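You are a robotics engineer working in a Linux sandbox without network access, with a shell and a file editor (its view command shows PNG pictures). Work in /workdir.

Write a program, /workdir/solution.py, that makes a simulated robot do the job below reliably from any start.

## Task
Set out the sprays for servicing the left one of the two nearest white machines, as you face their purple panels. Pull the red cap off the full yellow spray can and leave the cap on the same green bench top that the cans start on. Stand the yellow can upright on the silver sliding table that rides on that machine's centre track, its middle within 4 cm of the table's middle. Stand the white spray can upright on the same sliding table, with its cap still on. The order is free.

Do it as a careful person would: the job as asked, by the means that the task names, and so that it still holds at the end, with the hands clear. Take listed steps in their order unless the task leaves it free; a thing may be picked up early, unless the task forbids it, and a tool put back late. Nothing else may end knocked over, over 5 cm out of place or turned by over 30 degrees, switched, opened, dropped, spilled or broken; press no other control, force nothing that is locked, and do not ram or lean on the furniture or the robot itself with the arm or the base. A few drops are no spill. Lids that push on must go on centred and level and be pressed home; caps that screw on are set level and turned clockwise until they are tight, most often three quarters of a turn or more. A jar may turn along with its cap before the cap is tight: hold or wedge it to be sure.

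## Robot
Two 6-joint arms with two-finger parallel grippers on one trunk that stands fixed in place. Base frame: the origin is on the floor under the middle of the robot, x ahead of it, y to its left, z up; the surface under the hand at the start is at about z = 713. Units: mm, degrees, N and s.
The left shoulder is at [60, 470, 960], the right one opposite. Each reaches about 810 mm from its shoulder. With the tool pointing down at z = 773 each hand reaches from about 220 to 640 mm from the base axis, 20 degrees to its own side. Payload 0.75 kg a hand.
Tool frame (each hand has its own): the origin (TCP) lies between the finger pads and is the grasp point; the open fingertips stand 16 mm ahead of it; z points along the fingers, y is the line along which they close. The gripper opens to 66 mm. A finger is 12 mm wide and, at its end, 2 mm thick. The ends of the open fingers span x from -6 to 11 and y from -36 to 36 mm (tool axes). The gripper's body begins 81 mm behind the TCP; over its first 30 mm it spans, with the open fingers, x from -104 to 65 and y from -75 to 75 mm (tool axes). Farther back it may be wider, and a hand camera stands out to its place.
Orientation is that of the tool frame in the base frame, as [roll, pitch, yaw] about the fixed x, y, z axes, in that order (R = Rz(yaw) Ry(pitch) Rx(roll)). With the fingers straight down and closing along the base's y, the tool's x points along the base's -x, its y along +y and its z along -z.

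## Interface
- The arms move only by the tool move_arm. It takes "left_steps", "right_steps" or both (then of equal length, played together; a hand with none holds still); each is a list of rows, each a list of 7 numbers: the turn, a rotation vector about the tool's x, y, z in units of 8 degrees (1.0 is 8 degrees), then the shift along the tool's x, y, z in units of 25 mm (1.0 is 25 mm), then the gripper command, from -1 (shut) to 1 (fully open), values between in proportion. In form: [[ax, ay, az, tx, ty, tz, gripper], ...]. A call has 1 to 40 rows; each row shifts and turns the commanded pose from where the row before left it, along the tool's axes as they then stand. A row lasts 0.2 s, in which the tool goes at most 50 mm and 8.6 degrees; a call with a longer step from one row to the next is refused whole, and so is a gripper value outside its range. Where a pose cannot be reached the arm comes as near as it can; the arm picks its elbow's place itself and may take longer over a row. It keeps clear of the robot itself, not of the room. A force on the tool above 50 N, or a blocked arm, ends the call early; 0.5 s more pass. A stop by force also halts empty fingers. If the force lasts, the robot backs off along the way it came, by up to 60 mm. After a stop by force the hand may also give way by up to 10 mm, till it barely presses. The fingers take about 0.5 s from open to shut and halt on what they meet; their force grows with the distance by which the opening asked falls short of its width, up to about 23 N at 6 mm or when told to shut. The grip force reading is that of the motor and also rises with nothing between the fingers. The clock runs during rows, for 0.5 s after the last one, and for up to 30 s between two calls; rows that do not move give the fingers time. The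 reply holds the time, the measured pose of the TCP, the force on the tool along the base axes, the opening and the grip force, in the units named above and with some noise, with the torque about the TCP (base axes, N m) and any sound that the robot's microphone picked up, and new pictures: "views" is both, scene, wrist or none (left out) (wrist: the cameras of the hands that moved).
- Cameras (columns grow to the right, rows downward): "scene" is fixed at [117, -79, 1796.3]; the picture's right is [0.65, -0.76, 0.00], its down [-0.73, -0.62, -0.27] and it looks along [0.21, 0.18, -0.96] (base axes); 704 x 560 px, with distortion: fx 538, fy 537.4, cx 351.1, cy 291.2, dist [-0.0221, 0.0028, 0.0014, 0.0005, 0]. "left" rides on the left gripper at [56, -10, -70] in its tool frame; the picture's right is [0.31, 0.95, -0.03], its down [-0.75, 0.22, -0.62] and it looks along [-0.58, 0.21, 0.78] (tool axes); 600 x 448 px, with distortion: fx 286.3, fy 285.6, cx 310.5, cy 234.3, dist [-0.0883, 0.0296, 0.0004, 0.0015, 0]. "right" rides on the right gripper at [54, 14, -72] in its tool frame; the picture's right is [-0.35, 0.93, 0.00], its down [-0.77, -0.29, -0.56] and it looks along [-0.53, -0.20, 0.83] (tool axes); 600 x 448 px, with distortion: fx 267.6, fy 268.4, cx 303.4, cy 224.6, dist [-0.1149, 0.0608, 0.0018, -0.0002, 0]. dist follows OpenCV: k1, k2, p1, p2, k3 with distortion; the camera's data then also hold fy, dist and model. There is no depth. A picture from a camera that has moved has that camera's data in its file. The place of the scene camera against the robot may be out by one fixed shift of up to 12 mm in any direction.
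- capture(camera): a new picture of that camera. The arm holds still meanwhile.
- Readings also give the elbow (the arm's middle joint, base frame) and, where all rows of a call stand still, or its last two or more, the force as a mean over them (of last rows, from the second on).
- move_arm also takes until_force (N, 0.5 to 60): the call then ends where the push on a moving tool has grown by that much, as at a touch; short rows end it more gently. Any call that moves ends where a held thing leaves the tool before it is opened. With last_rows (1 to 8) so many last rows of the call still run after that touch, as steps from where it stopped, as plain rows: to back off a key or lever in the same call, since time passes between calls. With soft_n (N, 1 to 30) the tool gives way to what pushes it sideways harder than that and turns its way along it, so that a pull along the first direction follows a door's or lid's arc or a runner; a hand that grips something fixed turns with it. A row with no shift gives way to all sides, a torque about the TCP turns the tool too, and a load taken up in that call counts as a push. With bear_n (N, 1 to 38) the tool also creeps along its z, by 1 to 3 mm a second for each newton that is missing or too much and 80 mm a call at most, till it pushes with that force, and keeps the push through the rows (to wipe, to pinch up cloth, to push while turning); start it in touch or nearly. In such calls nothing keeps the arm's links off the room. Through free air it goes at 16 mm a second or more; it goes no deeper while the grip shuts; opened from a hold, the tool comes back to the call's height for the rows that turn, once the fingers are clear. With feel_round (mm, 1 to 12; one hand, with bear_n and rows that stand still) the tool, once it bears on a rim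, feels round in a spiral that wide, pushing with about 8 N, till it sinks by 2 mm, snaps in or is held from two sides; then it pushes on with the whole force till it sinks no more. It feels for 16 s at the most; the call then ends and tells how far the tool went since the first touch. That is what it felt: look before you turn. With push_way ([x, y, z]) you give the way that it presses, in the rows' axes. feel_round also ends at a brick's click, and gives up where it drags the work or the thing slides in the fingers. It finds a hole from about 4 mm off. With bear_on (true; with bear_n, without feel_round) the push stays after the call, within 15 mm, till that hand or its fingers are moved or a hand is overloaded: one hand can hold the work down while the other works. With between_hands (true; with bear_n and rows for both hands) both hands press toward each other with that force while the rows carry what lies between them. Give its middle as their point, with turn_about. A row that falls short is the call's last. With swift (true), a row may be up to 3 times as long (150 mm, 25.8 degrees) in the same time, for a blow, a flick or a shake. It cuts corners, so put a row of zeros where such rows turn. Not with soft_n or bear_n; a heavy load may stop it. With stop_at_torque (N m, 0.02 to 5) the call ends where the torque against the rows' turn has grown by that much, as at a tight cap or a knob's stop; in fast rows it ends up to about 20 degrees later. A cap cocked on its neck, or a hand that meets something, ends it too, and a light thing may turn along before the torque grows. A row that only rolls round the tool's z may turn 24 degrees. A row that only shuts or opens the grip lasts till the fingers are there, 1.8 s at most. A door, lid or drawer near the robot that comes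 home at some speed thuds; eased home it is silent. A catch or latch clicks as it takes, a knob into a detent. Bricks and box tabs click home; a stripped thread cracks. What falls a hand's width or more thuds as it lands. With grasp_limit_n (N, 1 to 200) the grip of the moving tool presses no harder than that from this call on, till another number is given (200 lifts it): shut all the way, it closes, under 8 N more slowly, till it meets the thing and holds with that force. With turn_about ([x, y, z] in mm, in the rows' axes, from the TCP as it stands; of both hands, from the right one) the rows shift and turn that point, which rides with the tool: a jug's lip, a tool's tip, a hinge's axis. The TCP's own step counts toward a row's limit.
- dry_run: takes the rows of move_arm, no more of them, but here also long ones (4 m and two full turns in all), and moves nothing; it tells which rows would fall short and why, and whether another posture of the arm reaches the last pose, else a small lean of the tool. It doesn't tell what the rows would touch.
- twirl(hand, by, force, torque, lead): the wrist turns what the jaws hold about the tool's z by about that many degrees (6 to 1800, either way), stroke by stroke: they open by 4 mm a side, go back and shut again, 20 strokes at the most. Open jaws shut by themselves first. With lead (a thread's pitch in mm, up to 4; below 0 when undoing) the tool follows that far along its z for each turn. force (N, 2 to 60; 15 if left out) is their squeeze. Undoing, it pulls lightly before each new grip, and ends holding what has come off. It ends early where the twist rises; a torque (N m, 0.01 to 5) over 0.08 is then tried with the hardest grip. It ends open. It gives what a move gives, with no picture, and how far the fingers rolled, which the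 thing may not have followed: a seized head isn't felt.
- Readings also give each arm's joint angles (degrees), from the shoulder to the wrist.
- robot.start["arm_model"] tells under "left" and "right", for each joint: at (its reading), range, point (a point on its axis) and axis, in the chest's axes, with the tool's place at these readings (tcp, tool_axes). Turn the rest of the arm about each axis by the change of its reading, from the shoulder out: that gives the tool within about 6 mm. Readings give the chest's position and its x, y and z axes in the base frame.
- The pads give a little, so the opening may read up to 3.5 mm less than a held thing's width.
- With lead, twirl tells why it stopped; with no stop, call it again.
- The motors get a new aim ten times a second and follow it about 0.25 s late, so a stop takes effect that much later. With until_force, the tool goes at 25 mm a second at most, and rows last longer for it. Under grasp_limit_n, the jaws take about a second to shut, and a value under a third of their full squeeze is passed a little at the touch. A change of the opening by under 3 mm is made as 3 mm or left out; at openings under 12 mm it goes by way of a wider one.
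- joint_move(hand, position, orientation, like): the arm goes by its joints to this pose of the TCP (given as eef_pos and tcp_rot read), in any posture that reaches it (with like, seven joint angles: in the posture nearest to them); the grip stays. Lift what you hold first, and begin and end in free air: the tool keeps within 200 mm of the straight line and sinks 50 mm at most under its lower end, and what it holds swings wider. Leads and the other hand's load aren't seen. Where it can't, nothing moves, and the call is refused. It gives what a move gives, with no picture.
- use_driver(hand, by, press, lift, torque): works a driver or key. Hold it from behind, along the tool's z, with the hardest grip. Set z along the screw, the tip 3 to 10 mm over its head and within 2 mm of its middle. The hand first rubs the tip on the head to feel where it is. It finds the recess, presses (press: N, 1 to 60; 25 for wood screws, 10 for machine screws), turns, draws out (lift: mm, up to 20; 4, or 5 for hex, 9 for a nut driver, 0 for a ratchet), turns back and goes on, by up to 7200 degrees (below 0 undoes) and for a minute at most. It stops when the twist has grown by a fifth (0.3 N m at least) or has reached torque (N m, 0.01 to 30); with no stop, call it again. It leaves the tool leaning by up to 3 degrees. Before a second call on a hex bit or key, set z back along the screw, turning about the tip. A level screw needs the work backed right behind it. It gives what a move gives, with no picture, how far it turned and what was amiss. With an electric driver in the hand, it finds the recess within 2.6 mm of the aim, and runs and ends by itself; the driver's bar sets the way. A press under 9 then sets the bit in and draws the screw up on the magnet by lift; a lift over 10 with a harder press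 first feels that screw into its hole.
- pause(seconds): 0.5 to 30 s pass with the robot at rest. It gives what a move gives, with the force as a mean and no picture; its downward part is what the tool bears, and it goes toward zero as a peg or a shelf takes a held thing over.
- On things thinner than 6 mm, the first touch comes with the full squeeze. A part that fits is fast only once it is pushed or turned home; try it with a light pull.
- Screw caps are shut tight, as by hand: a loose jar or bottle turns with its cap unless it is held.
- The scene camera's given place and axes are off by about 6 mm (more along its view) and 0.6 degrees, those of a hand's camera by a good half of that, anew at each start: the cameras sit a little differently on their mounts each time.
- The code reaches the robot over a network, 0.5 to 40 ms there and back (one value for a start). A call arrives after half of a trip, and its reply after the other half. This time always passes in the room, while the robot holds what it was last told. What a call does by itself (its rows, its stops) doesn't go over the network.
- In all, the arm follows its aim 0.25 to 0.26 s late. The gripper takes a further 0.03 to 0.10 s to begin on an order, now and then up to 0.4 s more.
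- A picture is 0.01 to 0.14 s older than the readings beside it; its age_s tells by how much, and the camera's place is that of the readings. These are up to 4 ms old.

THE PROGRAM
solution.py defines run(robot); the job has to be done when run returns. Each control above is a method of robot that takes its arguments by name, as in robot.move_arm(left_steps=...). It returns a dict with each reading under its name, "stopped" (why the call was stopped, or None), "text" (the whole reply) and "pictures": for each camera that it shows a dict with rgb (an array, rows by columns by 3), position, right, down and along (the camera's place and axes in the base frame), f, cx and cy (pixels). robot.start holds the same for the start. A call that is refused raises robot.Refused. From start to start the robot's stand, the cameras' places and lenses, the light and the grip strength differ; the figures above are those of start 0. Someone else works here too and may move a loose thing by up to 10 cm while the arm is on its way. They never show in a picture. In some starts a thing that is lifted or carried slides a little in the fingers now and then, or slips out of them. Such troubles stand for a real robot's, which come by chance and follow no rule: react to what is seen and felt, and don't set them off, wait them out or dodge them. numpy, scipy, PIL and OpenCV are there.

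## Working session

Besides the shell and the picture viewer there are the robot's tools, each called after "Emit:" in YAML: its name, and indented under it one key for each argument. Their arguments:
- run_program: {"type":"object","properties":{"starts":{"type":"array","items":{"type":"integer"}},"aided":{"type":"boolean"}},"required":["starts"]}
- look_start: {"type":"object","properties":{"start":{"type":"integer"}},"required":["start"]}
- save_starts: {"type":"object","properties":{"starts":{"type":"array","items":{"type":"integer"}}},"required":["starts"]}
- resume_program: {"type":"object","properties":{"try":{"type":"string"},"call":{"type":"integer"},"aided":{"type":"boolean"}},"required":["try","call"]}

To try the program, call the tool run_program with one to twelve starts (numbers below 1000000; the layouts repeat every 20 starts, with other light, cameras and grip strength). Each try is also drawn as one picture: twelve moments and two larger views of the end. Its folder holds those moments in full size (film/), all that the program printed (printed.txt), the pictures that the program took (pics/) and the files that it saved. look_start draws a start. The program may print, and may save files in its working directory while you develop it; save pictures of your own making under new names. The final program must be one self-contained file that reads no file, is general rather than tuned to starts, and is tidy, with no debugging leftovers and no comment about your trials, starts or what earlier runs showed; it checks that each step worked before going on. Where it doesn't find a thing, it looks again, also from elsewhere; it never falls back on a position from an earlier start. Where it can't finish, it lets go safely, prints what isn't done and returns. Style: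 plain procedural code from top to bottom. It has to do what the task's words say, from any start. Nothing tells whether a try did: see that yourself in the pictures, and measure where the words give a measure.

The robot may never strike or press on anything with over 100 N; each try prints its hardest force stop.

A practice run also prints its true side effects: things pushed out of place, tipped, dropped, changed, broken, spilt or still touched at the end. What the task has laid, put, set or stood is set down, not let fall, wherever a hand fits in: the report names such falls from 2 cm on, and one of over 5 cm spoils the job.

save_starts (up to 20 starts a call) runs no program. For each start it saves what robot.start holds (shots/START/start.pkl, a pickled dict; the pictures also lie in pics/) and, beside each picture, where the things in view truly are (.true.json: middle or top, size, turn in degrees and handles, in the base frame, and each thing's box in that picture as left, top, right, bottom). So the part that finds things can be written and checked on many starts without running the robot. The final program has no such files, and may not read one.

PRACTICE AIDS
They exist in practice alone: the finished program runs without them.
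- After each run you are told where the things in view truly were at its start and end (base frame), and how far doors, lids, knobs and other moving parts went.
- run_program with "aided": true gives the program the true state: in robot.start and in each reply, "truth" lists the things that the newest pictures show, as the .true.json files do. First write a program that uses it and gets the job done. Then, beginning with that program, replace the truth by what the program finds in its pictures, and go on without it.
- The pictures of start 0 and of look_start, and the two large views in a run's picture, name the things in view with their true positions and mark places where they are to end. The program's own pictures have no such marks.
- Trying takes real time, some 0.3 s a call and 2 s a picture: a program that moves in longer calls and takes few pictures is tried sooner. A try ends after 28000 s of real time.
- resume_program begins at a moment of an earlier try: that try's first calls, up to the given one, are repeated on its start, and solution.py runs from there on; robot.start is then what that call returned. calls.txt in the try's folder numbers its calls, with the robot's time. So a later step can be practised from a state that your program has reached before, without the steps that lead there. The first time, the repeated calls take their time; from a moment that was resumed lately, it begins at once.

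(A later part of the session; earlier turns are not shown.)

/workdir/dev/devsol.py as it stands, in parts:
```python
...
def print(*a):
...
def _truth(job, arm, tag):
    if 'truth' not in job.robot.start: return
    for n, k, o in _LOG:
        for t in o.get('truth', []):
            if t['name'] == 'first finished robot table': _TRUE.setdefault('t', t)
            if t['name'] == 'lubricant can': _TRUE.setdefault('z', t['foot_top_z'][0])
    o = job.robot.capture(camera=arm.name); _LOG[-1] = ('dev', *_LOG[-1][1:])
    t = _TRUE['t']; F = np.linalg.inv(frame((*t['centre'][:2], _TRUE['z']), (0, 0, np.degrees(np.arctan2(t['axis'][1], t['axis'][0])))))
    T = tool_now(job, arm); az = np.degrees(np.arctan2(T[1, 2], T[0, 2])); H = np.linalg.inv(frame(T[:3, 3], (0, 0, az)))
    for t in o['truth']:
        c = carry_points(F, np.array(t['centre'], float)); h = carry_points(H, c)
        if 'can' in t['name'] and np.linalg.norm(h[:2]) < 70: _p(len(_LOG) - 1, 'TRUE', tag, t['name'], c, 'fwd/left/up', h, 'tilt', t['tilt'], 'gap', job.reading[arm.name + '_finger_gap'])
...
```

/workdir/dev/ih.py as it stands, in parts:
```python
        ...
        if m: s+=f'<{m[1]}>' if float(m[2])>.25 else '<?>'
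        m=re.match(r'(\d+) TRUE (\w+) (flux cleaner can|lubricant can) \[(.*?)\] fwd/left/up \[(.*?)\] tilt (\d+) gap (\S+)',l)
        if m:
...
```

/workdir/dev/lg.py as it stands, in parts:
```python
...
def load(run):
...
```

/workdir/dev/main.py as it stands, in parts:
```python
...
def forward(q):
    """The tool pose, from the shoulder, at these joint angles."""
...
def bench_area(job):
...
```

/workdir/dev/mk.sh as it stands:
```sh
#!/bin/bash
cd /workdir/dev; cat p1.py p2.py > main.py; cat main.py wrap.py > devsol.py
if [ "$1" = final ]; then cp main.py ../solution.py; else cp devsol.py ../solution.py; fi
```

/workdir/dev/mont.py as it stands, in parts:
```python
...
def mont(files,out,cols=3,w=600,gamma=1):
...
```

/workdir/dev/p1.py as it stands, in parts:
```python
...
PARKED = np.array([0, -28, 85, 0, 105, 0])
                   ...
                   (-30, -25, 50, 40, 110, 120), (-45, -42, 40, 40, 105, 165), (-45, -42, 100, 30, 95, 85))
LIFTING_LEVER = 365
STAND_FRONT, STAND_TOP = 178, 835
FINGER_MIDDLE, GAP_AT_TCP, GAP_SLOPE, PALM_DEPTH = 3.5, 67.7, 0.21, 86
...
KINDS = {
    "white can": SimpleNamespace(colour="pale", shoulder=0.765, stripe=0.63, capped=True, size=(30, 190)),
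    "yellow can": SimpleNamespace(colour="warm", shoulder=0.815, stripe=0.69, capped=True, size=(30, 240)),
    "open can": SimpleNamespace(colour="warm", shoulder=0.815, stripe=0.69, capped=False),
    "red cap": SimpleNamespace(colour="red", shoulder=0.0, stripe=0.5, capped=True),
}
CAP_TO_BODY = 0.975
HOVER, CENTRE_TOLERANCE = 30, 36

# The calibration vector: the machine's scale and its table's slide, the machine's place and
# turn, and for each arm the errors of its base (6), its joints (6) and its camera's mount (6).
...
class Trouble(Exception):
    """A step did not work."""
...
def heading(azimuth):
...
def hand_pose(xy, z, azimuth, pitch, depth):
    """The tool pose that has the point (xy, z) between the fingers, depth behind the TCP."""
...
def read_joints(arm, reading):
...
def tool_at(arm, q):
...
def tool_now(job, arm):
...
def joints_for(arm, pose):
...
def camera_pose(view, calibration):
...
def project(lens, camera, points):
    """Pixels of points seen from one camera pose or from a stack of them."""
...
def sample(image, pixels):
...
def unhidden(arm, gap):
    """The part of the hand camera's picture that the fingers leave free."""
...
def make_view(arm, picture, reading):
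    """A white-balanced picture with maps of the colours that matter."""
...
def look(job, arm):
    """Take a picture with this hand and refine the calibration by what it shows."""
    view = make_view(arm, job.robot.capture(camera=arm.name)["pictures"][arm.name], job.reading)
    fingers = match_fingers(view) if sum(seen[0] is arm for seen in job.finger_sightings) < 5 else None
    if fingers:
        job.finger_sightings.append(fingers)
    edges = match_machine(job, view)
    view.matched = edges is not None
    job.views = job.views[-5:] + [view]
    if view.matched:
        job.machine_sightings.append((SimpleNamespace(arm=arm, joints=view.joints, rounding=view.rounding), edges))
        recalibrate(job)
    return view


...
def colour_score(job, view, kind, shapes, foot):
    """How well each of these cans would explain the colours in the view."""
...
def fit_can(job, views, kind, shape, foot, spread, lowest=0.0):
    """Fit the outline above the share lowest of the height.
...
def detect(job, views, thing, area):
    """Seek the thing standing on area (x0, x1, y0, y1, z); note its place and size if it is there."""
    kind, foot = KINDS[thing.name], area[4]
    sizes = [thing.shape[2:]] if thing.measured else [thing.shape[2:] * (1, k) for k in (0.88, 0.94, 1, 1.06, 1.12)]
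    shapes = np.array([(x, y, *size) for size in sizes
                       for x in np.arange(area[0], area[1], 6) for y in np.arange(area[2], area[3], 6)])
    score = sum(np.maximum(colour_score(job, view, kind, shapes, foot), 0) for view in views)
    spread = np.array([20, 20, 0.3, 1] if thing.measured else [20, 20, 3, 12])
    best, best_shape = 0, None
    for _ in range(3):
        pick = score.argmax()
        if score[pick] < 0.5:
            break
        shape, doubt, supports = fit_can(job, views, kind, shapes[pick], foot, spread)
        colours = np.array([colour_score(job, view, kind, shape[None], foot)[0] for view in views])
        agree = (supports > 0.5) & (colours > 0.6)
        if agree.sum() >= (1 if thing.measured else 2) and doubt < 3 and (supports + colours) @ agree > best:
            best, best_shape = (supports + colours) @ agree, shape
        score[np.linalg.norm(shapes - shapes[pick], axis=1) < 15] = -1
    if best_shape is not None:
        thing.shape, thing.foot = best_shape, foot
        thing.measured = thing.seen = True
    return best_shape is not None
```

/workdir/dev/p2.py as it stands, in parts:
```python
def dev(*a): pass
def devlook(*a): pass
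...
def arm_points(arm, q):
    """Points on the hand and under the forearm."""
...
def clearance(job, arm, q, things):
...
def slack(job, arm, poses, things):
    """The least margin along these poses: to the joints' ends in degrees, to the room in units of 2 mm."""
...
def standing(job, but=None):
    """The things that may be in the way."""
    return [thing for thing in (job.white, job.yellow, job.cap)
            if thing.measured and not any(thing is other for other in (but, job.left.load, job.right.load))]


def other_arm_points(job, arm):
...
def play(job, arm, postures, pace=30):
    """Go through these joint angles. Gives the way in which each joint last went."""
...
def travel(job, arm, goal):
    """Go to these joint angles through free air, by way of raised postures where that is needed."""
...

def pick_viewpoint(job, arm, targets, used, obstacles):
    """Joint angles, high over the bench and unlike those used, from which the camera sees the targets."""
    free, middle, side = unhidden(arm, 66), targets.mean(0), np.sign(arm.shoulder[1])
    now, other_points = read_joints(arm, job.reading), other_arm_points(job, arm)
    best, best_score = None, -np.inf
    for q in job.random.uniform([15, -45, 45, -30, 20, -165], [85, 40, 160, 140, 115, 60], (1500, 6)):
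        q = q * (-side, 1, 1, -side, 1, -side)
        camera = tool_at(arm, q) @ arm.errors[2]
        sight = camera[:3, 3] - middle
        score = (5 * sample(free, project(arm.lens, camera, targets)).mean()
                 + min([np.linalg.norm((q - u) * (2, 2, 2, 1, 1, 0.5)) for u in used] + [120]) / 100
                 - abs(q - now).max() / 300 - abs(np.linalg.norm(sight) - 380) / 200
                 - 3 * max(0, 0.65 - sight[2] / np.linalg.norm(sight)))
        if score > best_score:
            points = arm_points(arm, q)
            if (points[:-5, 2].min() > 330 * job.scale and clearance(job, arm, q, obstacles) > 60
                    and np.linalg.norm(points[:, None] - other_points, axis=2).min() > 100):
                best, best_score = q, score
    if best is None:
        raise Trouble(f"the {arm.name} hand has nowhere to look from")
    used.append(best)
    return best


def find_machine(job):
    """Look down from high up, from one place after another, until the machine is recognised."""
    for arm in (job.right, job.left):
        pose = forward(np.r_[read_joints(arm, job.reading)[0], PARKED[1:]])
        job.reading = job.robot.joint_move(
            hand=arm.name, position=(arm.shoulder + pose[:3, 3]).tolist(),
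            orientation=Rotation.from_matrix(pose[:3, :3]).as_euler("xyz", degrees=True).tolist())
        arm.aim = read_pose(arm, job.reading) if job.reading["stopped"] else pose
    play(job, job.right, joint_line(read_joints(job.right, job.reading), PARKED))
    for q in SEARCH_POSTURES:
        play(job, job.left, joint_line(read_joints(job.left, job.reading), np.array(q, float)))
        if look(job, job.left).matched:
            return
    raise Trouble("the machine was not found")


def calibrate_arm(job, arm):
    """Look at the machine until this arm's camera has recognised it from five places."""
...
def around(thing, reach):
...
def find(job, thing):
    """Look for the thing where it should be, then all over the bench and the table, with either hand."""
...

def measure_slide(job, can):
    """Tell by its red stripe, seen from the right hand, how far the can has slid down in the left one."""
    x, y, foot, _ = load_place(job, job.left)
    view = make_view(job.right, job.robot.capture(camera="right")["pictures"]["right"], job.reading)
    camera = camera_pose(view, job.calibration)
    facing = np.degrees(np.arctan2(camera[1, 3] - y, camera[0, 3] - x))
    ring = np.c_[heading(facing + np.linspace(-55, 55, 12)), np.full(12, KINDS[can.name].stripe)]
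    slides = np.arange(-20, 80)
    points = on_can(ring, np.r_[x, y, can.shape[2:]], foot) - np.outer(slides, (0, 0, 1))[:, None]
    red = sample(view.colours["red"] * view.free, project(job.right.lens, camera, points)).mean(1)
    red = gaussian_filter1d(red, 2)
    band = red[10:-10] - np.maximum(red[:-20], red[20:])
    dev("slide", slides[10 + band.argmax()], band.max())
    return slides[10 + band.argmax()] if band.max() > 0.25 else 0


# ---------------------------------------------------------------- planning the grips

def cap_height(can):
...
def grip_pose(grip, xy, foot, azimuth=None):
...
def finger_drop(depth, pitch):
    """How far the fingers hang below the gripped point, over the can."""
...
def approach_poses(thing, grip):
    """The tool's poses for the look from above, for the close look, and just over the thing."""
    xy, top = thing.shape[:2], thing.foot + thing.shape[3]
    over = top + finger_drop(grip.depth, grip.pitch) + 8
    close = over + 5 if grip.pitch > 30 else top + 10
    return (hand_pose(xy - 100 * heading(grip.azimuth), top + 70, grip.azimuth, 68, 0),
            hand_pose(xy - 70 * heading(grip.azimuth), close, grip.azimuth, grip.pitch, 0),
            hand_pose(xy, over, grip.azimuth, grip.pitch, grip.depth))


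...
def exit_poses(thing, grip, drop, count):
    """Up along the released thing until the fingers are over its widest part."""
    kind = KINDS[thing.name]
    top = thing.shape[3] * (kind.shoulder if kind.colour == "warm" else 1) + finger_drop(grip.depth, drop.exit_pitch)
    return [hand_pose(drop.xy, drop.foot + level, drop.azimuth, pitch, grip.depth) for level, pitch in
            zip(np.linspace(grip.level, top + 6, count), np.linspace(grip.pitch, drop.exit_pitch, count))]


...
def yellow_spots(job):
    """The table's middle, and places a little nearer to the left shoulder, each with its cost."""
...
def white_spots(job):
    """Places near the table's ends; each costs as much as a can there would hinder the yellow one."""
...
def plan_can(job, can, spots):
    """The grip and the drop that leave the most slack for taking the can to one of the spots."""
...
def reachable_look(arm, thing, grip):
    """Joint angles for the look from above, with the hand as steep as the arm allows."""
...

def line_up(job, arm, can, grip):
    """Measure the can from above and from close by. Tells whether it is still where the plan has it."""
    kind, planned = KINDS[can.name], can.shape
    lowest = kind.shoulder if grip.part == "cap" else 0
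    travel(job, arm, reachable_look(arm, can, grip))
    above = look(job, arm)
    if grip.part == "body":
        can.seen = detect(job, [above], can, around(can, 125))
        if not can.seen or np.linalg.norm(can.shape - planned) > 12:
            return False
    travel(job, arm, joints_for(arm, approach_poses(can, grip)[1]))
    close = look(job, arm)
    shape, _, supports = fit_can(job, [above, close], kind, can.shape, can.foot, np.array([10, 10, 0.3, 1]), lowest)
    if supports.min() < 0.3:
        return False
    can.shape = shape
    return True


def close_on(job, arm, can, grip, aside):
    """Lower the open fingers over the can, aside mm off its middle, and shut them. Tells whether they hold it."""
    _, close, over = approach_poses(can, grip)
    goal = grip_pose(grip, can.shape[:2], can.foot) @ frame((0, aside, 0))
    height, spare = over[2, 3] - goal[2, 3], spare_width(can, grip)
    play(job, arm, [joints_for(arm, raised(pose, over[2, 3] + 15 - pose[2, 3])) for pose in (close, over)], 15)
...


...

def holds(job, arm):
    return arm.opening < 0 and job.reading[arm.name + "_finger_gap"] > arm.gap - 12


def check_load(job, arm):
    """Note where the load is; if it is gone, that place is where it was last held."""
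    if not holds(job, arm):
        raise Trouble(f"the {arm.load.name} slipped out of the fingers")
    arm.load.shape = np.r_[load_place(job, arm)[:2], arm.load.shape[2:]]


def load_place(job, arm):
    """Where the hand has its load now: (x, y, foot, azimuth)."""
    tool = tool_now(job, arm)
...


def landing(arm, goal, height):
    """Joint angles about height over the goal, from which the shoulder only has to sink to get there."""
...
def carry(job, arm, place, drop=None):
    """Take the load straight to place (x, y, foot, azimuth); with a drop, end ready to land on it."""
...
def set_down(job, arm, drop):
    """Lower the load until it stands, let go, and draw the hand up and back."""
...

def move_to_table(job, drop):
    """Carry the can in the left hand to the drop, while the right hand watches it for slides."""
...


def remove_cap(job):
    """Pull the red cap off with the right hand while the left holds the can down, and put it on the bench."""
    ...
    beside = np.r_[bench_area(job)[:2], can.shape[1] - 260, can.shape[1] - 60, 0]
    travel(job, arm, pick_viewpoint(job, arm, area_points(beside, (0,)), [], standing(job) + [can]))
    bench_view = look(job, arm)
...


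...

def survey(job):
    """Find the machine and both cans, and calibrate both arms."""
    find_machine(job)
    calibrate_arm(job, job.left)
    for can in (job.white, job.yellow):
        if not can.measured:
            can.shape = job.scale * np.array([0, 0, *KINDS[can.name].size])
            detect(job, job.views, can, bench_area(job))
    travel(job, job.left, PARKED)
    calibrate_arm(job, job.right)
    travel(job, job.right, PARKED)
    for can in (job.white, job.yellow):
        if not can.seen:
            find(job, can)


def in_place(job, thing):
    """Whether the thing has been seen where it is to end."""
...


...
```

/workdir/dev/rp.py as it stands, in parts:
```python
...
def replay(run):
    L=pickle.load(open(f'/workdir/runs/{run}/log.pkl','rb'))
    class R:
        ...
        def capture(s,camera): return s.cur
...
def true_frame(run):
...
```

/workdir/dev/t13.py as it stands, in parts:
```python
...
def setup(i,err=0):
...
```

```bash
cd /workdir/dev && python - <<'E'
import re
s=open('p1.py').read()
old=s[s.index('    spread = np.array([20, 20, 0.3, 1] if thing.measured'):]
new='''    spread = np.array([20, 20, 0.3, 1] if thing.measured else [20, 20, 3, 12])
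    best, best_shape = 0, None
    for _ in range(3 if thing.measured else 6):
        pick = score.argmax()
        if score[pick] < 0.5:
            break
        shape, doubt, supports = fit_can(job, views, kind, shapes[pick], foot, spread)
        colours = np.array([colour_score(job, view, kind, shape[None], foot)[0] for view in views])
        agree = (supports > 0.5) & (colours > 0.6)
        merit = supports.sum() + 0.3 * np.clip(colours, 0, 1).sum()
        if agree.sum() >= (1 if thing.measured else 2) and doubt < 3 and merit > best:
            best, best_shape = merit, shape
        score[np.linalg.norm(shapes - shapes[pick], axis=1) < 12] = -1
    if best_shape is not None:
        thing.shape = np.r_[best_shape[:2], thing.shape[2:]] if thing.measured else best_shape
        thing.foot, thing.measured, thing.seen = foot, True, True
    return best_shape is not None
'''
s=s.replace(old,new)
s=s.replace("job.views = job.views[-5:] + [view]","job.views = job.views[-10:] + [view]")
open('p1.py','w').write(s)
E
./mk.sh; cat > t26.py <<'E'
# size measurement after the survey, against the truth
import rp,sys,glob,numpy as np,time,pickle
from types import SimpleNamespace as NS
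M=rp.M
for run in sys.argv[1:]:
    F,t=rp.true_frame(run); L=pickle.load(open(f'/workdir/runs/{run}/log.pkl','rb')); T={}
    for n,k,o in L[:30]:
        for x in o.get('truth',[]): T.setdefault(x['name'],x)
    del L
    for i,job,v in rp.replay(run):
        if sum(w.arm is job.right for w,_ in job.machine_sightings)>=5: break
    s=run
    for name,key in (('white can','flux cleaner can'),('yellow can','lubricant can')):
        x=T[key]; top=x['foot_top_z'][1] if name[0]=='w' else T['can cap']['foot_top_z'][1]
        tr=np.array([x['size'][0]/2,top-x['foot_top_z'][0]])
        for views in ([w for w in job.views if w.arm is job.left],job.views):
            c=NS(name=name,shape=job.scale*np.array([0,0,*M.KINDS[name].size]),measured=False,seen=False,foot=0)
            t0=time.time(); ok=M.detect(job,views,c,M.bench_area(job))
            s+=f" | {c.shape[2:]-tr if ok else 'NONE'} {time.time()-t0:.0f}s"
    print(s,flush=True)
E
ls ../runs | grep -E '^(014|016)' | xargs -P2 -n 3 python t26.py
```

```text
014_start10 | [0.3 7.7] 1s | [0.3 7.7] 1s | [ 0.2 47. ] 1s | [ 0.2 47.2] 1s
014_start13 | [0.1 9.3] 1s | [0.1 9.3] 1s | [ 0.1 53.7] 1s | [-0.1 53.9] 1s
014_start11 | [-0.1  9. ] 1s | [-0.2  9.1] 1s | [0.2 0.3] 1s | [-0.   0.2] 1s
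014_start14 | [0.2 9.9] 1s | [0.2 9.9] 1s | NONE 1s | [ 0.5 -0.8] 2s
014_start12 | [-0.   9.2] 1s | [-0.   9.2] 1s | [0.2 0.6] 1s | [-0.3  1.3] 1s
014_start15 | [0.3 9.9] 1s | [0.3 9.9] 1s | [0.5 2.3] 1s | [0.4 2.3] 1s
014_start2 | [0.  7.9] 1s | [0.  7.9] 1s | [0.2 0.5] 1s | [ 0.3 -0. ] 1s
014_start7 | [0.2 8.8] 1s | [0.2 8.8] 1s | [0.1 0.9] 1s | [0.2 0.4] 1s
014_start8 | [-0.2  9. ] 1s | [-0.2  9. ] 1s | [-0.1  0.7] 1s | [-0.2  0.4] 1s
014_start4 | [ 0.4 13.3] 1s | [ 0.4 13.3] 1s | [0.6 3.9] 1s | [0.3 4.1] 1s
014_start9 | [0.2 9.9] 1s | [0.2 9.7] 1s | [0.4 2.6] 1s | [0.5 1.3] 1s
014_start6 | [0.4 9. ] 1s | [0.4 9. ] 1s | [ 0.5 52. ] 1s | [ 0.5 51.8] 1s
016_start40 | [0.2 7.1] 1s | [0.1 8.1] 1s | [0.2 0.7] 1s | [ 0.2 -0.2] 1s
016_start43 | [ 0.5 10. ] 1s | [ 0.4 10.4] 1s | [0.5 2.4] 1s | [0.5 1.8] 2s
016_start41 | [-0.  10.3] 1s | [ 0.2 10.6] 1s | [ 0.5 51.9] 1s | [ 0.6 52. ] 1s
016_start44 | [ 0.4 12.8] 1s | [ 0.4 13.1] 1s | [0.6 3.9] 1s | [0.4 3.8] 1s
016_start42 | [0. 8.] 1s | [0.  8.6] 1s | [0.1 0.9] 1s | [0.1 0.3] 1s
016_start45 | [ 0.  10.2] 1s | [ 0.  10.6] 1s | [0.1 1.7] 1s | [0.1 1.6] 2s
016_start51 | [-0.1 10.5] 1s | [ 0.  10.4] 1s | [0.2 2. ] 1s | [0.2 1.1] 1s
016_start57 | [0.1 9.5] 1s | [0.1 9. ] 1s | [0.3 1.6] 1s | [0.1 1. ] 1s
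016_start53 | [-0.1 10.3] 1s | [ 0.  10.4] 1s | [ 0.  54.2] 1s | [ 0.1 53.9] 2s
016_start58 | [-0.  11.5] 1s | [ 0.  11.9] 1s | [0.1 2.4] 1s | [-0.2  1.9] 1s
016_start56 | [ 0.1 10.9] 1s | [ 0.1 11.4] 1s | [0.3 1.8] 1s | [0.2 1.5] 2s
016_start59 | [ 0.4 10.6] 1s | [ 0.4 11.1] 1s | [0.5 0.4] 1s | [0.4 0.9] 1s
```

```bash
cd /workdir/dev && for r in 42 53 58 56; do grep -E "dev slide" ../runs/016_start$r/out.txt | tr '\n' ';'; echo; done; cat > t27.py <<'E'
import pickle,re,sys,mont,numpy as np
ims=[]
for run,idx in (('016_start42',0),('016_start42',1),('016_start53',0),('016_start53',1),('016_start58',1),('016_start56',3)):
    L=pickle.load(open(f'/workdir/runs/{run}/log.pkl','rb'))
    ii=[int(l.split()[0]) for l in open(f'/workdir/runs/{run}/out.txt') if 'dev slide' in l]
    ims.append(L[ii[idx]][2]['pictures']['right']['rgb'][...,::-1].copy())
mont.mont(ims,'/workdir/v/a.png',3,600)
E
python t27.py
```

```text
54 dev slide -3 0.03;57 dev slide -1 0.05;164 dev slide -2 0.82;167 dev slide -4 0.94;
56 dev slide 20 0.00;59 dev slide 19 0.24;162 dev slide -4 0.48;165 dev slide -4 0.93;
64 dev slide 2 0.31;67 dev slide -2 0.23;186 dev slide -8 0.50;189 dev slide -3 0.51;
62 dev slide -6 0.26;65 dev slide -9 0.70;179 dev slide -6 0.73;182 dev slide -4 0.89;
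```

View /workdir/v/a.png

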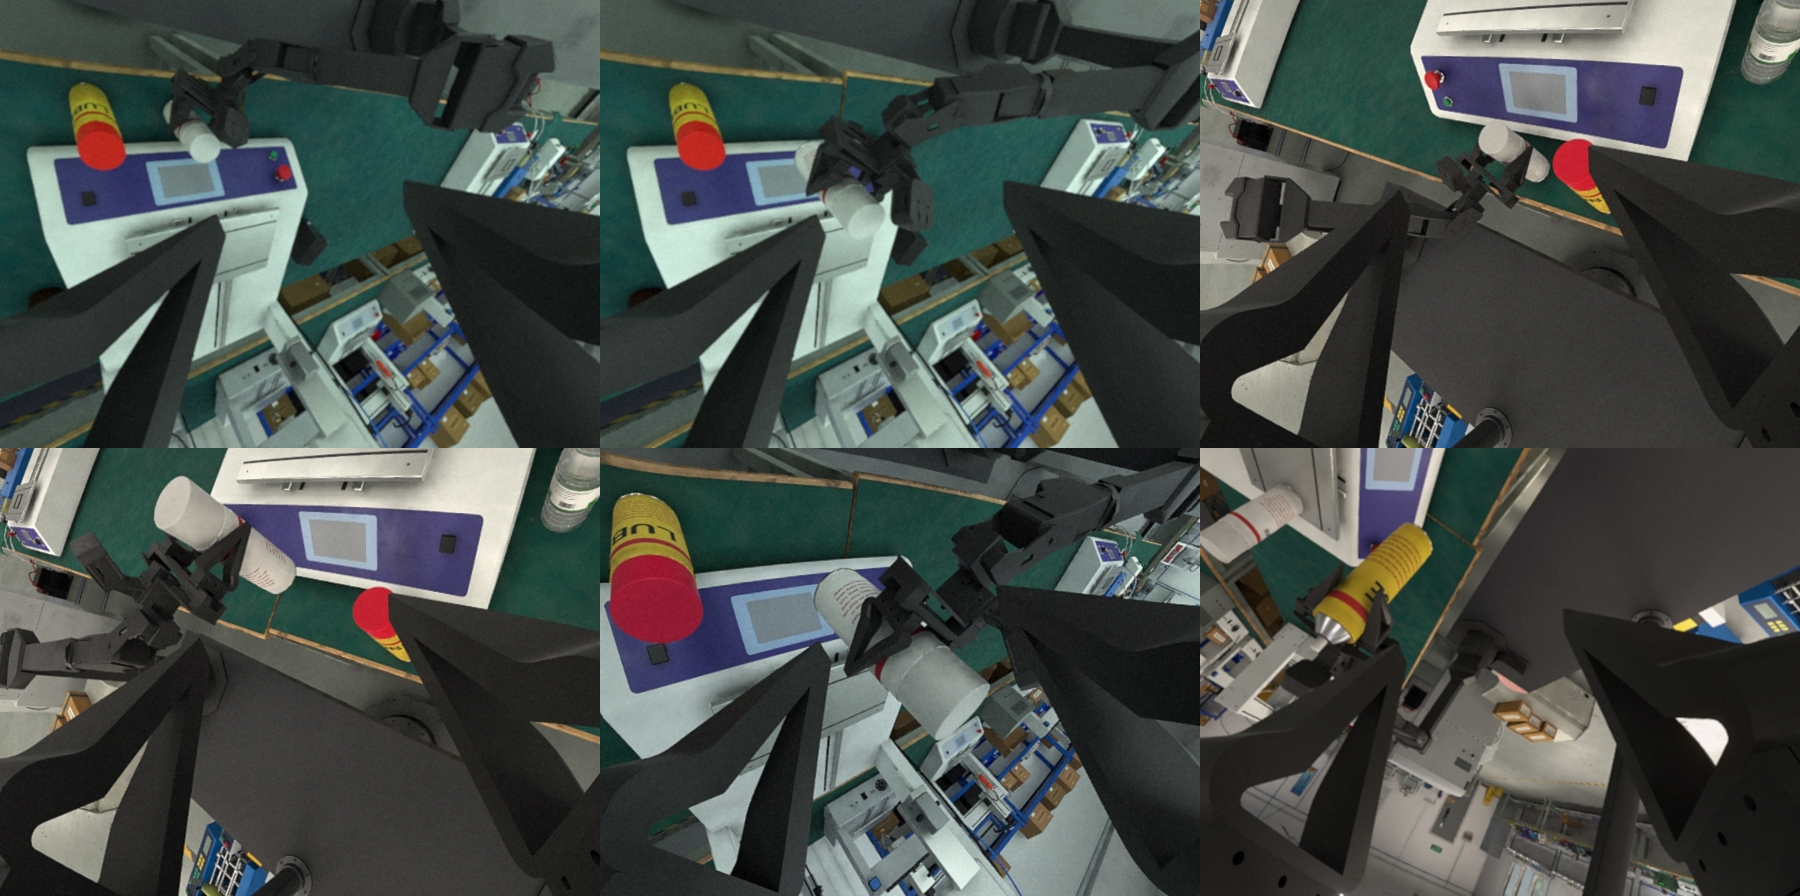

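```bash
cd /workdir/dev && cp p1.py p1_v2.py && cp p2.py p2_v2.py && python - <<'E'
s=open('p2.py').read()
def between(a,b): return s[s.index(a):s.index(b)]
def rep(old,new):
    global s
    assert s.count(old)==1,(s.count(old),old)
    s=s.replace(old,new)

rep(between('def pick_viewpoint','def find_machine'),'''def pick_viewpoint(job, arm, targets, used, obstacles, eye=None):
    """Joint angles, high over the bench and unlike those used, from which the camera sees the targets.

    The camera looks down on them, or from near eye where that is given.
    """
    free, middle, side = unhidden(arm, 66), targets.mean(0), np.sign(arm.shoulder[1])
    now, other_points = read_joints(arm, job.reading), other_arm_points(job, arm)
    low, high = np.sort(VIEWING_RANGE * (-side, 1, 1, -side, 1, -side), axis=0)
    best, best_score = None, -np.inf
    for count in range(1500 if eye is None else 3000):
        refining = count >= 1500 and best is not None
        q = np.clip(job.random.normal(best, 7), low, high) if refining else job.random.uniform(low, high)
        camera = tool_at(arm, q) @ arm.errors[2]
        distance = np.linalg.norm(camera[:3, 3] - middle)
        if eye is None:
            cost = abs(distance - 380) / 200 + 3 * max(0, 0.65 - (camera[2, 3] - middle[2]) / distance)
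        else:
            cost = np.linalg.norm(camera[:3, 3] - eye) / 80
        score = (5 * sample(free, project(arm.lens, camera, targets)).mean() - cost - abs(q - now).max() / 300
                 + min([np.linalg.norm((q - u) * (2, 2, 2, 1, 1, 0.5)) for u in used] + [120]) / 100)
        if score > best_score:
            points = arm_points(arm, q)
            if (points[:-5, 2].min() > 330 * job.scale and clearance(job, arm, q, obstacles) > 60
                    and np.linalg.norm(points[:, None] - other_points, axis=2).min() > 100):
                best, best_score = q, score
    if best is None:
        raise Trouble(f"the {arm.name} hand has nowhere to look from")
    used.append(best)
    return best


''')

rep(between('def measure_slide','# ---------------------------------------------------------------- planning the grips'),'''def watch(job):
    """A picture from the right hand, which is watching the left one."""
    return make_view(job.right, job.robot.capture(camera="right")["pictures"]["right"], job.reading)


def held_colour(job, view, colour, spots, holds):
    """The colour at spots (angle, width, height) of the can in the left hand, for each (level, pitch, depth)."""
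    camera = np.linalg.solve(tool_now(job, job.left), camera_pose(view, job.calibration))
    cameras = np.array([hand_pose((0, 0), level, 0, pitch, depth) for level, pitch, depth in holds]) @ camera
    facing = np.degrees(np.arctan2(cameras[:, 1, 3].mean(), cameras[:, 0, 3].mean()))
    (angle, width, height), (radius, tall) = np.array(spots).T, job.left.load.shape[2:]
    points = np.c_[radius * width[:, None] * heading(facing + angle), tall * height]
    return sample(view.colours[colour] * view.free, project(view.arm.lens, cameras, points)).mean(1)


def measure_slide(job, view):
    """Tell by its red stripe how far the can has slid down in the left hand."""
    grip, slides = job.left.grip, np.arange(-20, 80)
    stripe = [(angle, 1, KINDS[job.left.load.name].stripe) for angle in range(-50, 51, 10)]
    red = held_colour(job, view, "red", stripe, [(grip.level + slide, grip.pitch, grip.depth) for slide in slides])
    red = gaussian_filter1d(red, 2)
    band = red[10:-10] - np.maximum(red[:-20], red[20:])
    dev("slide", slides[10 + band.argmax()], band.max())
    return slides[10 + band.argmax()] if band.max() > 0.1 else 0


def measure_lean(job, view):
    """Tell by its flanks at which pitch and depth the left hand now has the yellow can."""
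    grip = job.left.grip
    holds = [(grip.level, grip.pitch + turn, grip.depth + shift) for turn in range(-16, 17) for shift in range(-12, 22)]
    inside, outside = (held_colour(job, view, "warm", [(angle, width, height) for angle in (-88, 88)
                                                       for height in np.linspace(0.05, 0.6, 14)], holds)
                       for width in (0.9, 1.1))
    best = (inside - outside).argmax()
    dev("lean", np.subtract(holds[best], (grip.level, grip.pitch, grip.depth)), (inside - outside)[best])
    return holds[best][1:] if (inside - outside)[best] > 0.5 else (grip.pitch, grip.depth)


''')

rep('''    xy, top = thing.shape[:2], thing.foot + thing.shape[3]
    over =''','''    xy, top = thing.shape[:2], thing.foot + thing.shape[3] - (0 if KINDS[thing.name].capped else cap_height(thing))
    over =''')
rep('''    kind = KINDS[thing.name]
    top = thing.shape[3] * (kind.shoulder if kind.colour == "warm" else 1) + finger_drop(grip.depth, drop.exit_pitch)
''','''    uncapped = KINDS[thing.name].colour == "warm" and drop.foot > 0
    top = thing.shape[3] - uncapped * cap_height(thing) + finger_drop(grip.depth, drop.exit_pitch)
''')
rep(between('def line_up','def close_on'),'''def line_up(job, arm, can, grip):
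    """Measure the can from above, then sideways from close by. Tells whether it is where the plan has it."""
    planned, sideways = can.shape, np.r_[heading(grip.azimuth + 90), 0, 0]
    lowest = KINDS[can.name].shoulder if grip.part == "cap" else 0
    travel(job, arm, reachable_look(arm, can, grip))
    above = look(job, arm)
    if grip.part == "body":
        can.seen = detect(job, [above], can, around(can, 125))
        if not can.seen or np.linalg.norm(can.shape - planned) > 12:
            return False
    travel(job, arm, joints_for(arm, approach_poses(can, grip)[1]))
    (rough, _, _), (fine, _, supports) = (
        fit_can(job, views, KINDS[can.name], can.shape, can.foot, np.array([10, 10, 0.3, 1]), lowest)
        for views in ([above], [above, look(job, arm)]))
    if supports.min() < 0.3:
        return False
    can.shape = np.r_[rough[:2], can.shape[2:]] + ((fine - rough) @ sideways) * sideways
    return True


''')
rep(between('def holds','def load_place'),'''def holds(job, arm):
    return arm.opening < 0 and job.reading[arm.name + "_finger_gap"] > 5


def check_load(job, arm):
    """Note where the load is; if it is gone, that place is where it was last held."""
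    before, arm.gap = arm.gap, job.reading[arm.name + "_finger_gap"]
    if not holds(job, arm) or arm.gap < before - 12:
        raise Trouble(f"the {arm.load.name} has slipped")
    arm.load.shape = np.r_[load_place(job, arm)[:2], arm.load.shape[2:]]


''')
rep(between('def move_to_table','def remove_cap'),'''def straighten(job, drop):
    """If the yellow can has shifted or swung in the fingers, bring it upright over the drop again."""
    arm, grip = job.left, job.left.grip
    devlook(job, arm)
    pitch, depth = measure_lean(job, watch(job))
    foot_behind = depth - grip.depth + grip.level * np.radians(grip.pitch - pitch)
    if foot_behind > 7 or abs(pitch - grip.pitch) > 6:
        grip.pitch, grip.depth = np.clip(grip.pitch, pitch - 4, pitch), depth
        drop.exit_pitch = min(drop.exit_pitch, grip.pitch)
        for _ in range(8):
            if slack(job, arm, exit_poses(arm.load, grip, drop, 3), []) < 0:
                drop.xy = drop.xy - 3 * heading(drop.azimuth)
        play(job, arm, [landing(arm, grip_pose(grip, drop.xy, drop.foot, drop.azimuth), HOVER)], 6)


def move_to_table(job, drop):
    """Carry the can in the left hand to the drop, while the right hand watches it for slides."""
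    arm, can, grip = job.left, job.left.load, job.left.grip
    level = drop.foot + HOVER + 8
    way = [SimpleNamespace(shape=np.r_[xy, 75, level + can.shape[3] + 60], foot=0)
           for xy in (can.shape[:2], *np.linspace(grip.lift_at, drop.xy, 5))]
    stops = np.array([(x + aside, y, foot + share * can.shape[3]) for aside in (-45, 45) for share in (0.2, 0.5, 0.8)
                      for x, y, foot in ((*grip.lift_at, can.foot + 20), (*grip.lift_at, level), (*drop.xy, drop.foot))])
    travel(job, job.right, pick_viewpoint(job, job.right, stops, [], standing(job) + way, WATCH_FROM * job.scale))
    arm.weight = 1
    for foot in (can.foot + 20, level):
        for _ in range(2):
            carry(job, arm, (*grip.lift_at, foot, grip.azimuth))
            devlook(job, arm)
            slide = measure_slide(job, watch(job))
            if slide < 8:
                break
            grip.level += slide
            if foot < level and grip.level > can.shape[3] - cap_height(can) - 15:
                raise Trouble(f"the {can.name} has slid in the fingers")
    carry(job, arm, (*drop.xy, level, drop.azimuth), drop)
    if can is job.yellow:
        straighten(job, drop)
    set_down(job, arm, drop)
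    for hand in (job.right, job.left):
        travel(job, hand, PARKED)


''')
rep(between('def survey','def in_place'),'''def survey(job):
    """Find the machine, calibrate both arms, and find and measure both cans."""
    find_machine(job)
    for arm in (job.left, job.right):
        calibrate_arm(job, arm)
        travel(job, arm, PARKED)
    for can in (job.white, job.yellow):
        if not can.measured:
            can.shape = job.scale * np.array([0, 0, *KINDS[can.name].size])
            detect(job, job.views, can, bench_area(job))
    for can in (job.white, job.yellow):
        if not can.seen:
            find(job, can)


''')
s=s.replace('''colour, spots, holds):''','''colour, spots, seats):''').replace("for level, pitch, depth in holds])","for level, pitch, depth in seats])").replace("    holds = [(grip.level","    seats = [(grip.level").replace("14)], holds)","14)], seats)").replace("holds[best]","seats[best]")
open('p2.py','w').write(s)
s=open('p1.py').read()
rep('LIFTING_LEVER = 365\n','VIEWING_RANGE = np.array([[15, -45, 45, -30, 20, -165], [85, 40, 160, 140, 115, 60]])\nLIFTING_LEVER = 365\n')
rep('HOVER, CENTRE_TOLERANCE = 30, 36\n','HOVER, CENTRE_TOLERANCE = 30, 36\nWATCH_FROM = np.array([-190, -430, 450])\n')
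open('p1.py','w').write(s)
E
./mk.sh; cat t13.py
```

```text
# planner over all layouts with a perfect kinematic robot and no vision
import os,sys;os.environ['DEVOUT']='/dev/null'
import main as M, tl, numpy as np, traceback
from scipy.spatial.transform import Rotation as Ro
from types import SimpleNamespace as NS
M.bare_share=lambda *a:1
def setup(i,err=0):
    t=tl.true(i)
    class R: start=tl.shot(i)
    job=M.begin(R())
    c=job.prior.copy(); c[0]=t['s']; c[2:5]=t['o']; c[5]=np.degrees(t['yaw'])
    if err: c[6:]=np.random.default_rng(err*100+i).normal(size=36).clip(-1.5,1.5)*M.SPREAD[6:]*0.7
    M.set_calibration(job,c,np.eye(42))
    F=M.robot_frame(c)
    for can,k in ((job.white,'W'),(job.yellow,'Y')):
        p=M.carry_points(F,np.array(t[k]['centre'],float)); z=t[k]['foot_top_z']
        can.shape=np.array([p[0],p[1],t[k]['size'][0]/2,(z[1]-z[0])*(1.045 if k=='Y' else 1.04)]); can.seen=can.measured=True
    return job
if __name__=='__main__':
  for i in range(20):
    job=setup(i,int(sys.argv[1]))
    out=f"{i:2d} s{job.scale:.2f} r{job.white.shape[2]:.0f}"
    try:
        g,d=M.plan_can(job,job.white,M.white_spots(job))
        out+=f"| W b{job.white.shape[3]*.765-g.level:.0f} az{g.azimuth:.0f} p{g.pitch} -> {d.xy.round().astype(int)} az{d.azimuth:.0f} e{d.exit_pitch} m{M.best_drop(job,job.white,g,d.xy,[job.yellow])[0]:.0f}"
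        job.white.shape[:2]=d.xy; job.white.foot=d.foot
        g,d=M.plan_can(job,job.yellow,M.yellow_spots(job))
        out+=f"| Y b{job.yellow.shape[3]*.815-g.level:.0f} L{M.levers(M.joints_for(job.left,M.grip_pose(g,g.lift_at,0)))[0][1]:.0f} az{g.azimuth:.0f} p{g.pitch} -> {d.xy.round().astype(int)} az{d.azimuth:.0f} e{d.exit_pitch} m{M.best_drop(job,job.yellow,g,d.xy,[job.white])[0]:.0f}"
        g,d=M.plan_cap(job,None)
        out+=f"| C az{g.azimuth:.0f} p{g.pitch} d{g.depth:.0f} -> {job.yellow.shape[1]-d.xy[1]:.0f} az{d.azimuth:.0f}"
    except M.Trouble as e: out+=str(e)
    print(out)
```

```bash
cd /workdir/dev && python - <<'E'
s=open('p2.py').read()
def rep(old,new):
    global s
    assert s.count(old)==1,(s.count(old),old)
    s=s.replace(old,new)
rep('''    return [thing for thing in (job.white, job.yellow, job.cap)
            if thing.measured and not any(thing is other for other in (but, job.left.load, job.right.load))]
''','''    return [thing for thing in (job.white, job.yellow, job.cap) if thing.measured and thing is not but]
''')
rep("[], standing(job) + [can]))","[], standing(job)))")
open('p2.py','w').write(s)
E
./mk.sh; cat > t28.py <<'E'
from t13 import *
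import time
for i in range(0,20):
    job=setup(i); out=str(i)
    for can in (job.white,job.yellow):
        grip,drop=M.plan_can(job,can,M.white_spots(job) if can is job.white else M.yellow_spots(job))
        rd=dict(job.reading)
        for arm,q in ((job.left,M.joints_for(job.left,M.grip_pose(grip,can.shape[:2],0))),(job.right,M.PARKED)):
            P=M.forward(q); rd[arm.name+'_eef_pos']=P[:3,3]+arm.shoulder; rd[arm.name+'_tcp_rot']=Ro.from_matrix(P[:3,:3]).as_euler('xyz',degrees=True)
        job.reading=rd
        level=drop.foot+38
        way=[NS(shape=np.r_[xy,75,level+can.shape[3]+60],foot=0) for xy in (can.shape[:2],*np.linspace(grip.lift_at,drop.xy,5))]
        stops=np.array([(x+a,y,f+s*can.shape[3]) for a in (-45,45) for s in (.2,.5,.8) for x,y,f in ((*grip.lift_at,20),(*grip.lift_at,level),(*drop.xy,drop.foot))])
        t=time.time(); q=M.pick_viewpoint(job,job.right,stops,[],M.standing(job)+way,M.WATCH_FROM*job.scale)
        cam=M.tool_at(job.right,q)@job.right.errors[2]
        out+=f" | {M.sample(M.unhidden(job.right,66),M.project(job.right.lens,cam,stops)).mean():.2f} {cam[:3,3].round().astype(int)} {q.round().astype(int)} {time.time()-t:.1f}"
        can.shape[:2]=drop.xy; can.foot=drop.foot
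    print(out,flush=True)
E
python t28.py
```

```text
0 | 1.00 [-184 -421  432] [  26  -22  118   31   41 -140] 0.3 | 1.00 [-180 -398  418] [ 18   7  83  51 104 -97] 0.3
1 | 1.00 [-209 -459  480] [  21  -12   83   29   67 -136] 0.3 | 1.00 [-198 -459  463] [  15    4   60   41   95 -102] 0.3
2 | 1.00 [-189 -444  420] [ 19  10  73  12  95 -77] 0.3 | 1.00 [-181 -407  425] [  15   -2   91   40   77 -129] 0.3
3 | 1.00 [-193 -449  482] [  15    1   73   29   62 -146] 0.3 | 1.00 [-191 -469  484] [  16   -5   86   28   37 -150] 0.3
4 | 1.00 [-205 -453  482] [  17   -6   68   24   88 -117] 0.3 | 0.83 [-232 -427  469] [ 15  10  47  31 103 -37] 0.4
5 | 1.00 [-209 -456  474] [ 15  10  48  20 115 -74] 0.3 | 0.94 [-305 -453  535] [  33  -21   75   -3   92 -102] 0.3
6 | 1.00 [-201 -449  463] [  31    3   78   22   44 -133] 0.3 | 1.00 [-192 -460  455] [  35    2   87  -18   20 -100] 0.3
7 | 1.00 [-183 -418  440] [  15  -13   97   41   85 -105] 0.3 | 1.00 [-169 -430  416] [  15  -18  108   36   74 -128] 0.3
8 | 1.00 [-183 -411  428] [  15  -19  116   40   43 -160] 0.3 | 0.94 [-268 -412  460] [ 36 -37 130 -30  20 -88] 0.3
9 | 1.00 [-180 -407  416] [  30  -15  122   40   23 -161] 0.3 | 1.00 [-245 -431  444] [  39  -29  130  -11   20 -107] 0.3
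10 | 1.00 [-192 -380  428] [  15  -21  115   21   66 -112] 0.3 | 1.00 [-253 -418  446] [  15  -42  129   16   56 -113] 0.4
11 | 1.00 [-179 -404  413] [  18  -27  126   30   43 -137] 0.3 | 0.94 [-272 -413  414] [ 44 -45 139 -20  35 -76] 0.3
12 | 1.00 [-174 -404  411] [  29  -21  123   23   26 -132] 0.3 | 1.00 [-173 -427  476] [  29  -26  122   -1   20 -121] 0.3
13 | 1.00 [-194 -462  481] [  22    3   62   30   70 -134] 0.3 | 0.94 [-194 -477  465] [  21    4   61   26   79 -140] 0.3
14 | 1.00 [-207 -442  462] [ 16  15  45  29 108 -62] 0.3 | 1.00 [-202 -436  474] [ 15  10  51  36 107 -96] 0.4
15 | 1.00 [-164 -417  460] [ 15  12  65  17 115 -58] 0.3 | 1.00 [-242 -437  439] [ 29 -40 135 -15  20 -86] 0.4
16 | 1.00 [-202 -458  478] [ 15   8  53   4 115 -84] 0.3 | 1.00 [-272 -427  556] [ 16  -3  46  27 115 -87] 0.4
17 | 1.00 [-174 -409  425] [  18  -20  122   47   32 -164] 0.3 | 1.00 [-235 -455  453] [  25  -35  131   -5   20 -106] 0.3
18 | 1.00 [-215 -449  491] [  22  -25   98    3   41 -116] 0.3 | 0.94 [-207 -449  494] [  15   -8   67   16   96 -123] 0.3
19 | 1.00 [-183 -421  432] [  15  -23  120   45   44 -160] 0.3 | 1.00 [-189 -420  452] [  15  -17  103   34   70 -129] 0.3
```

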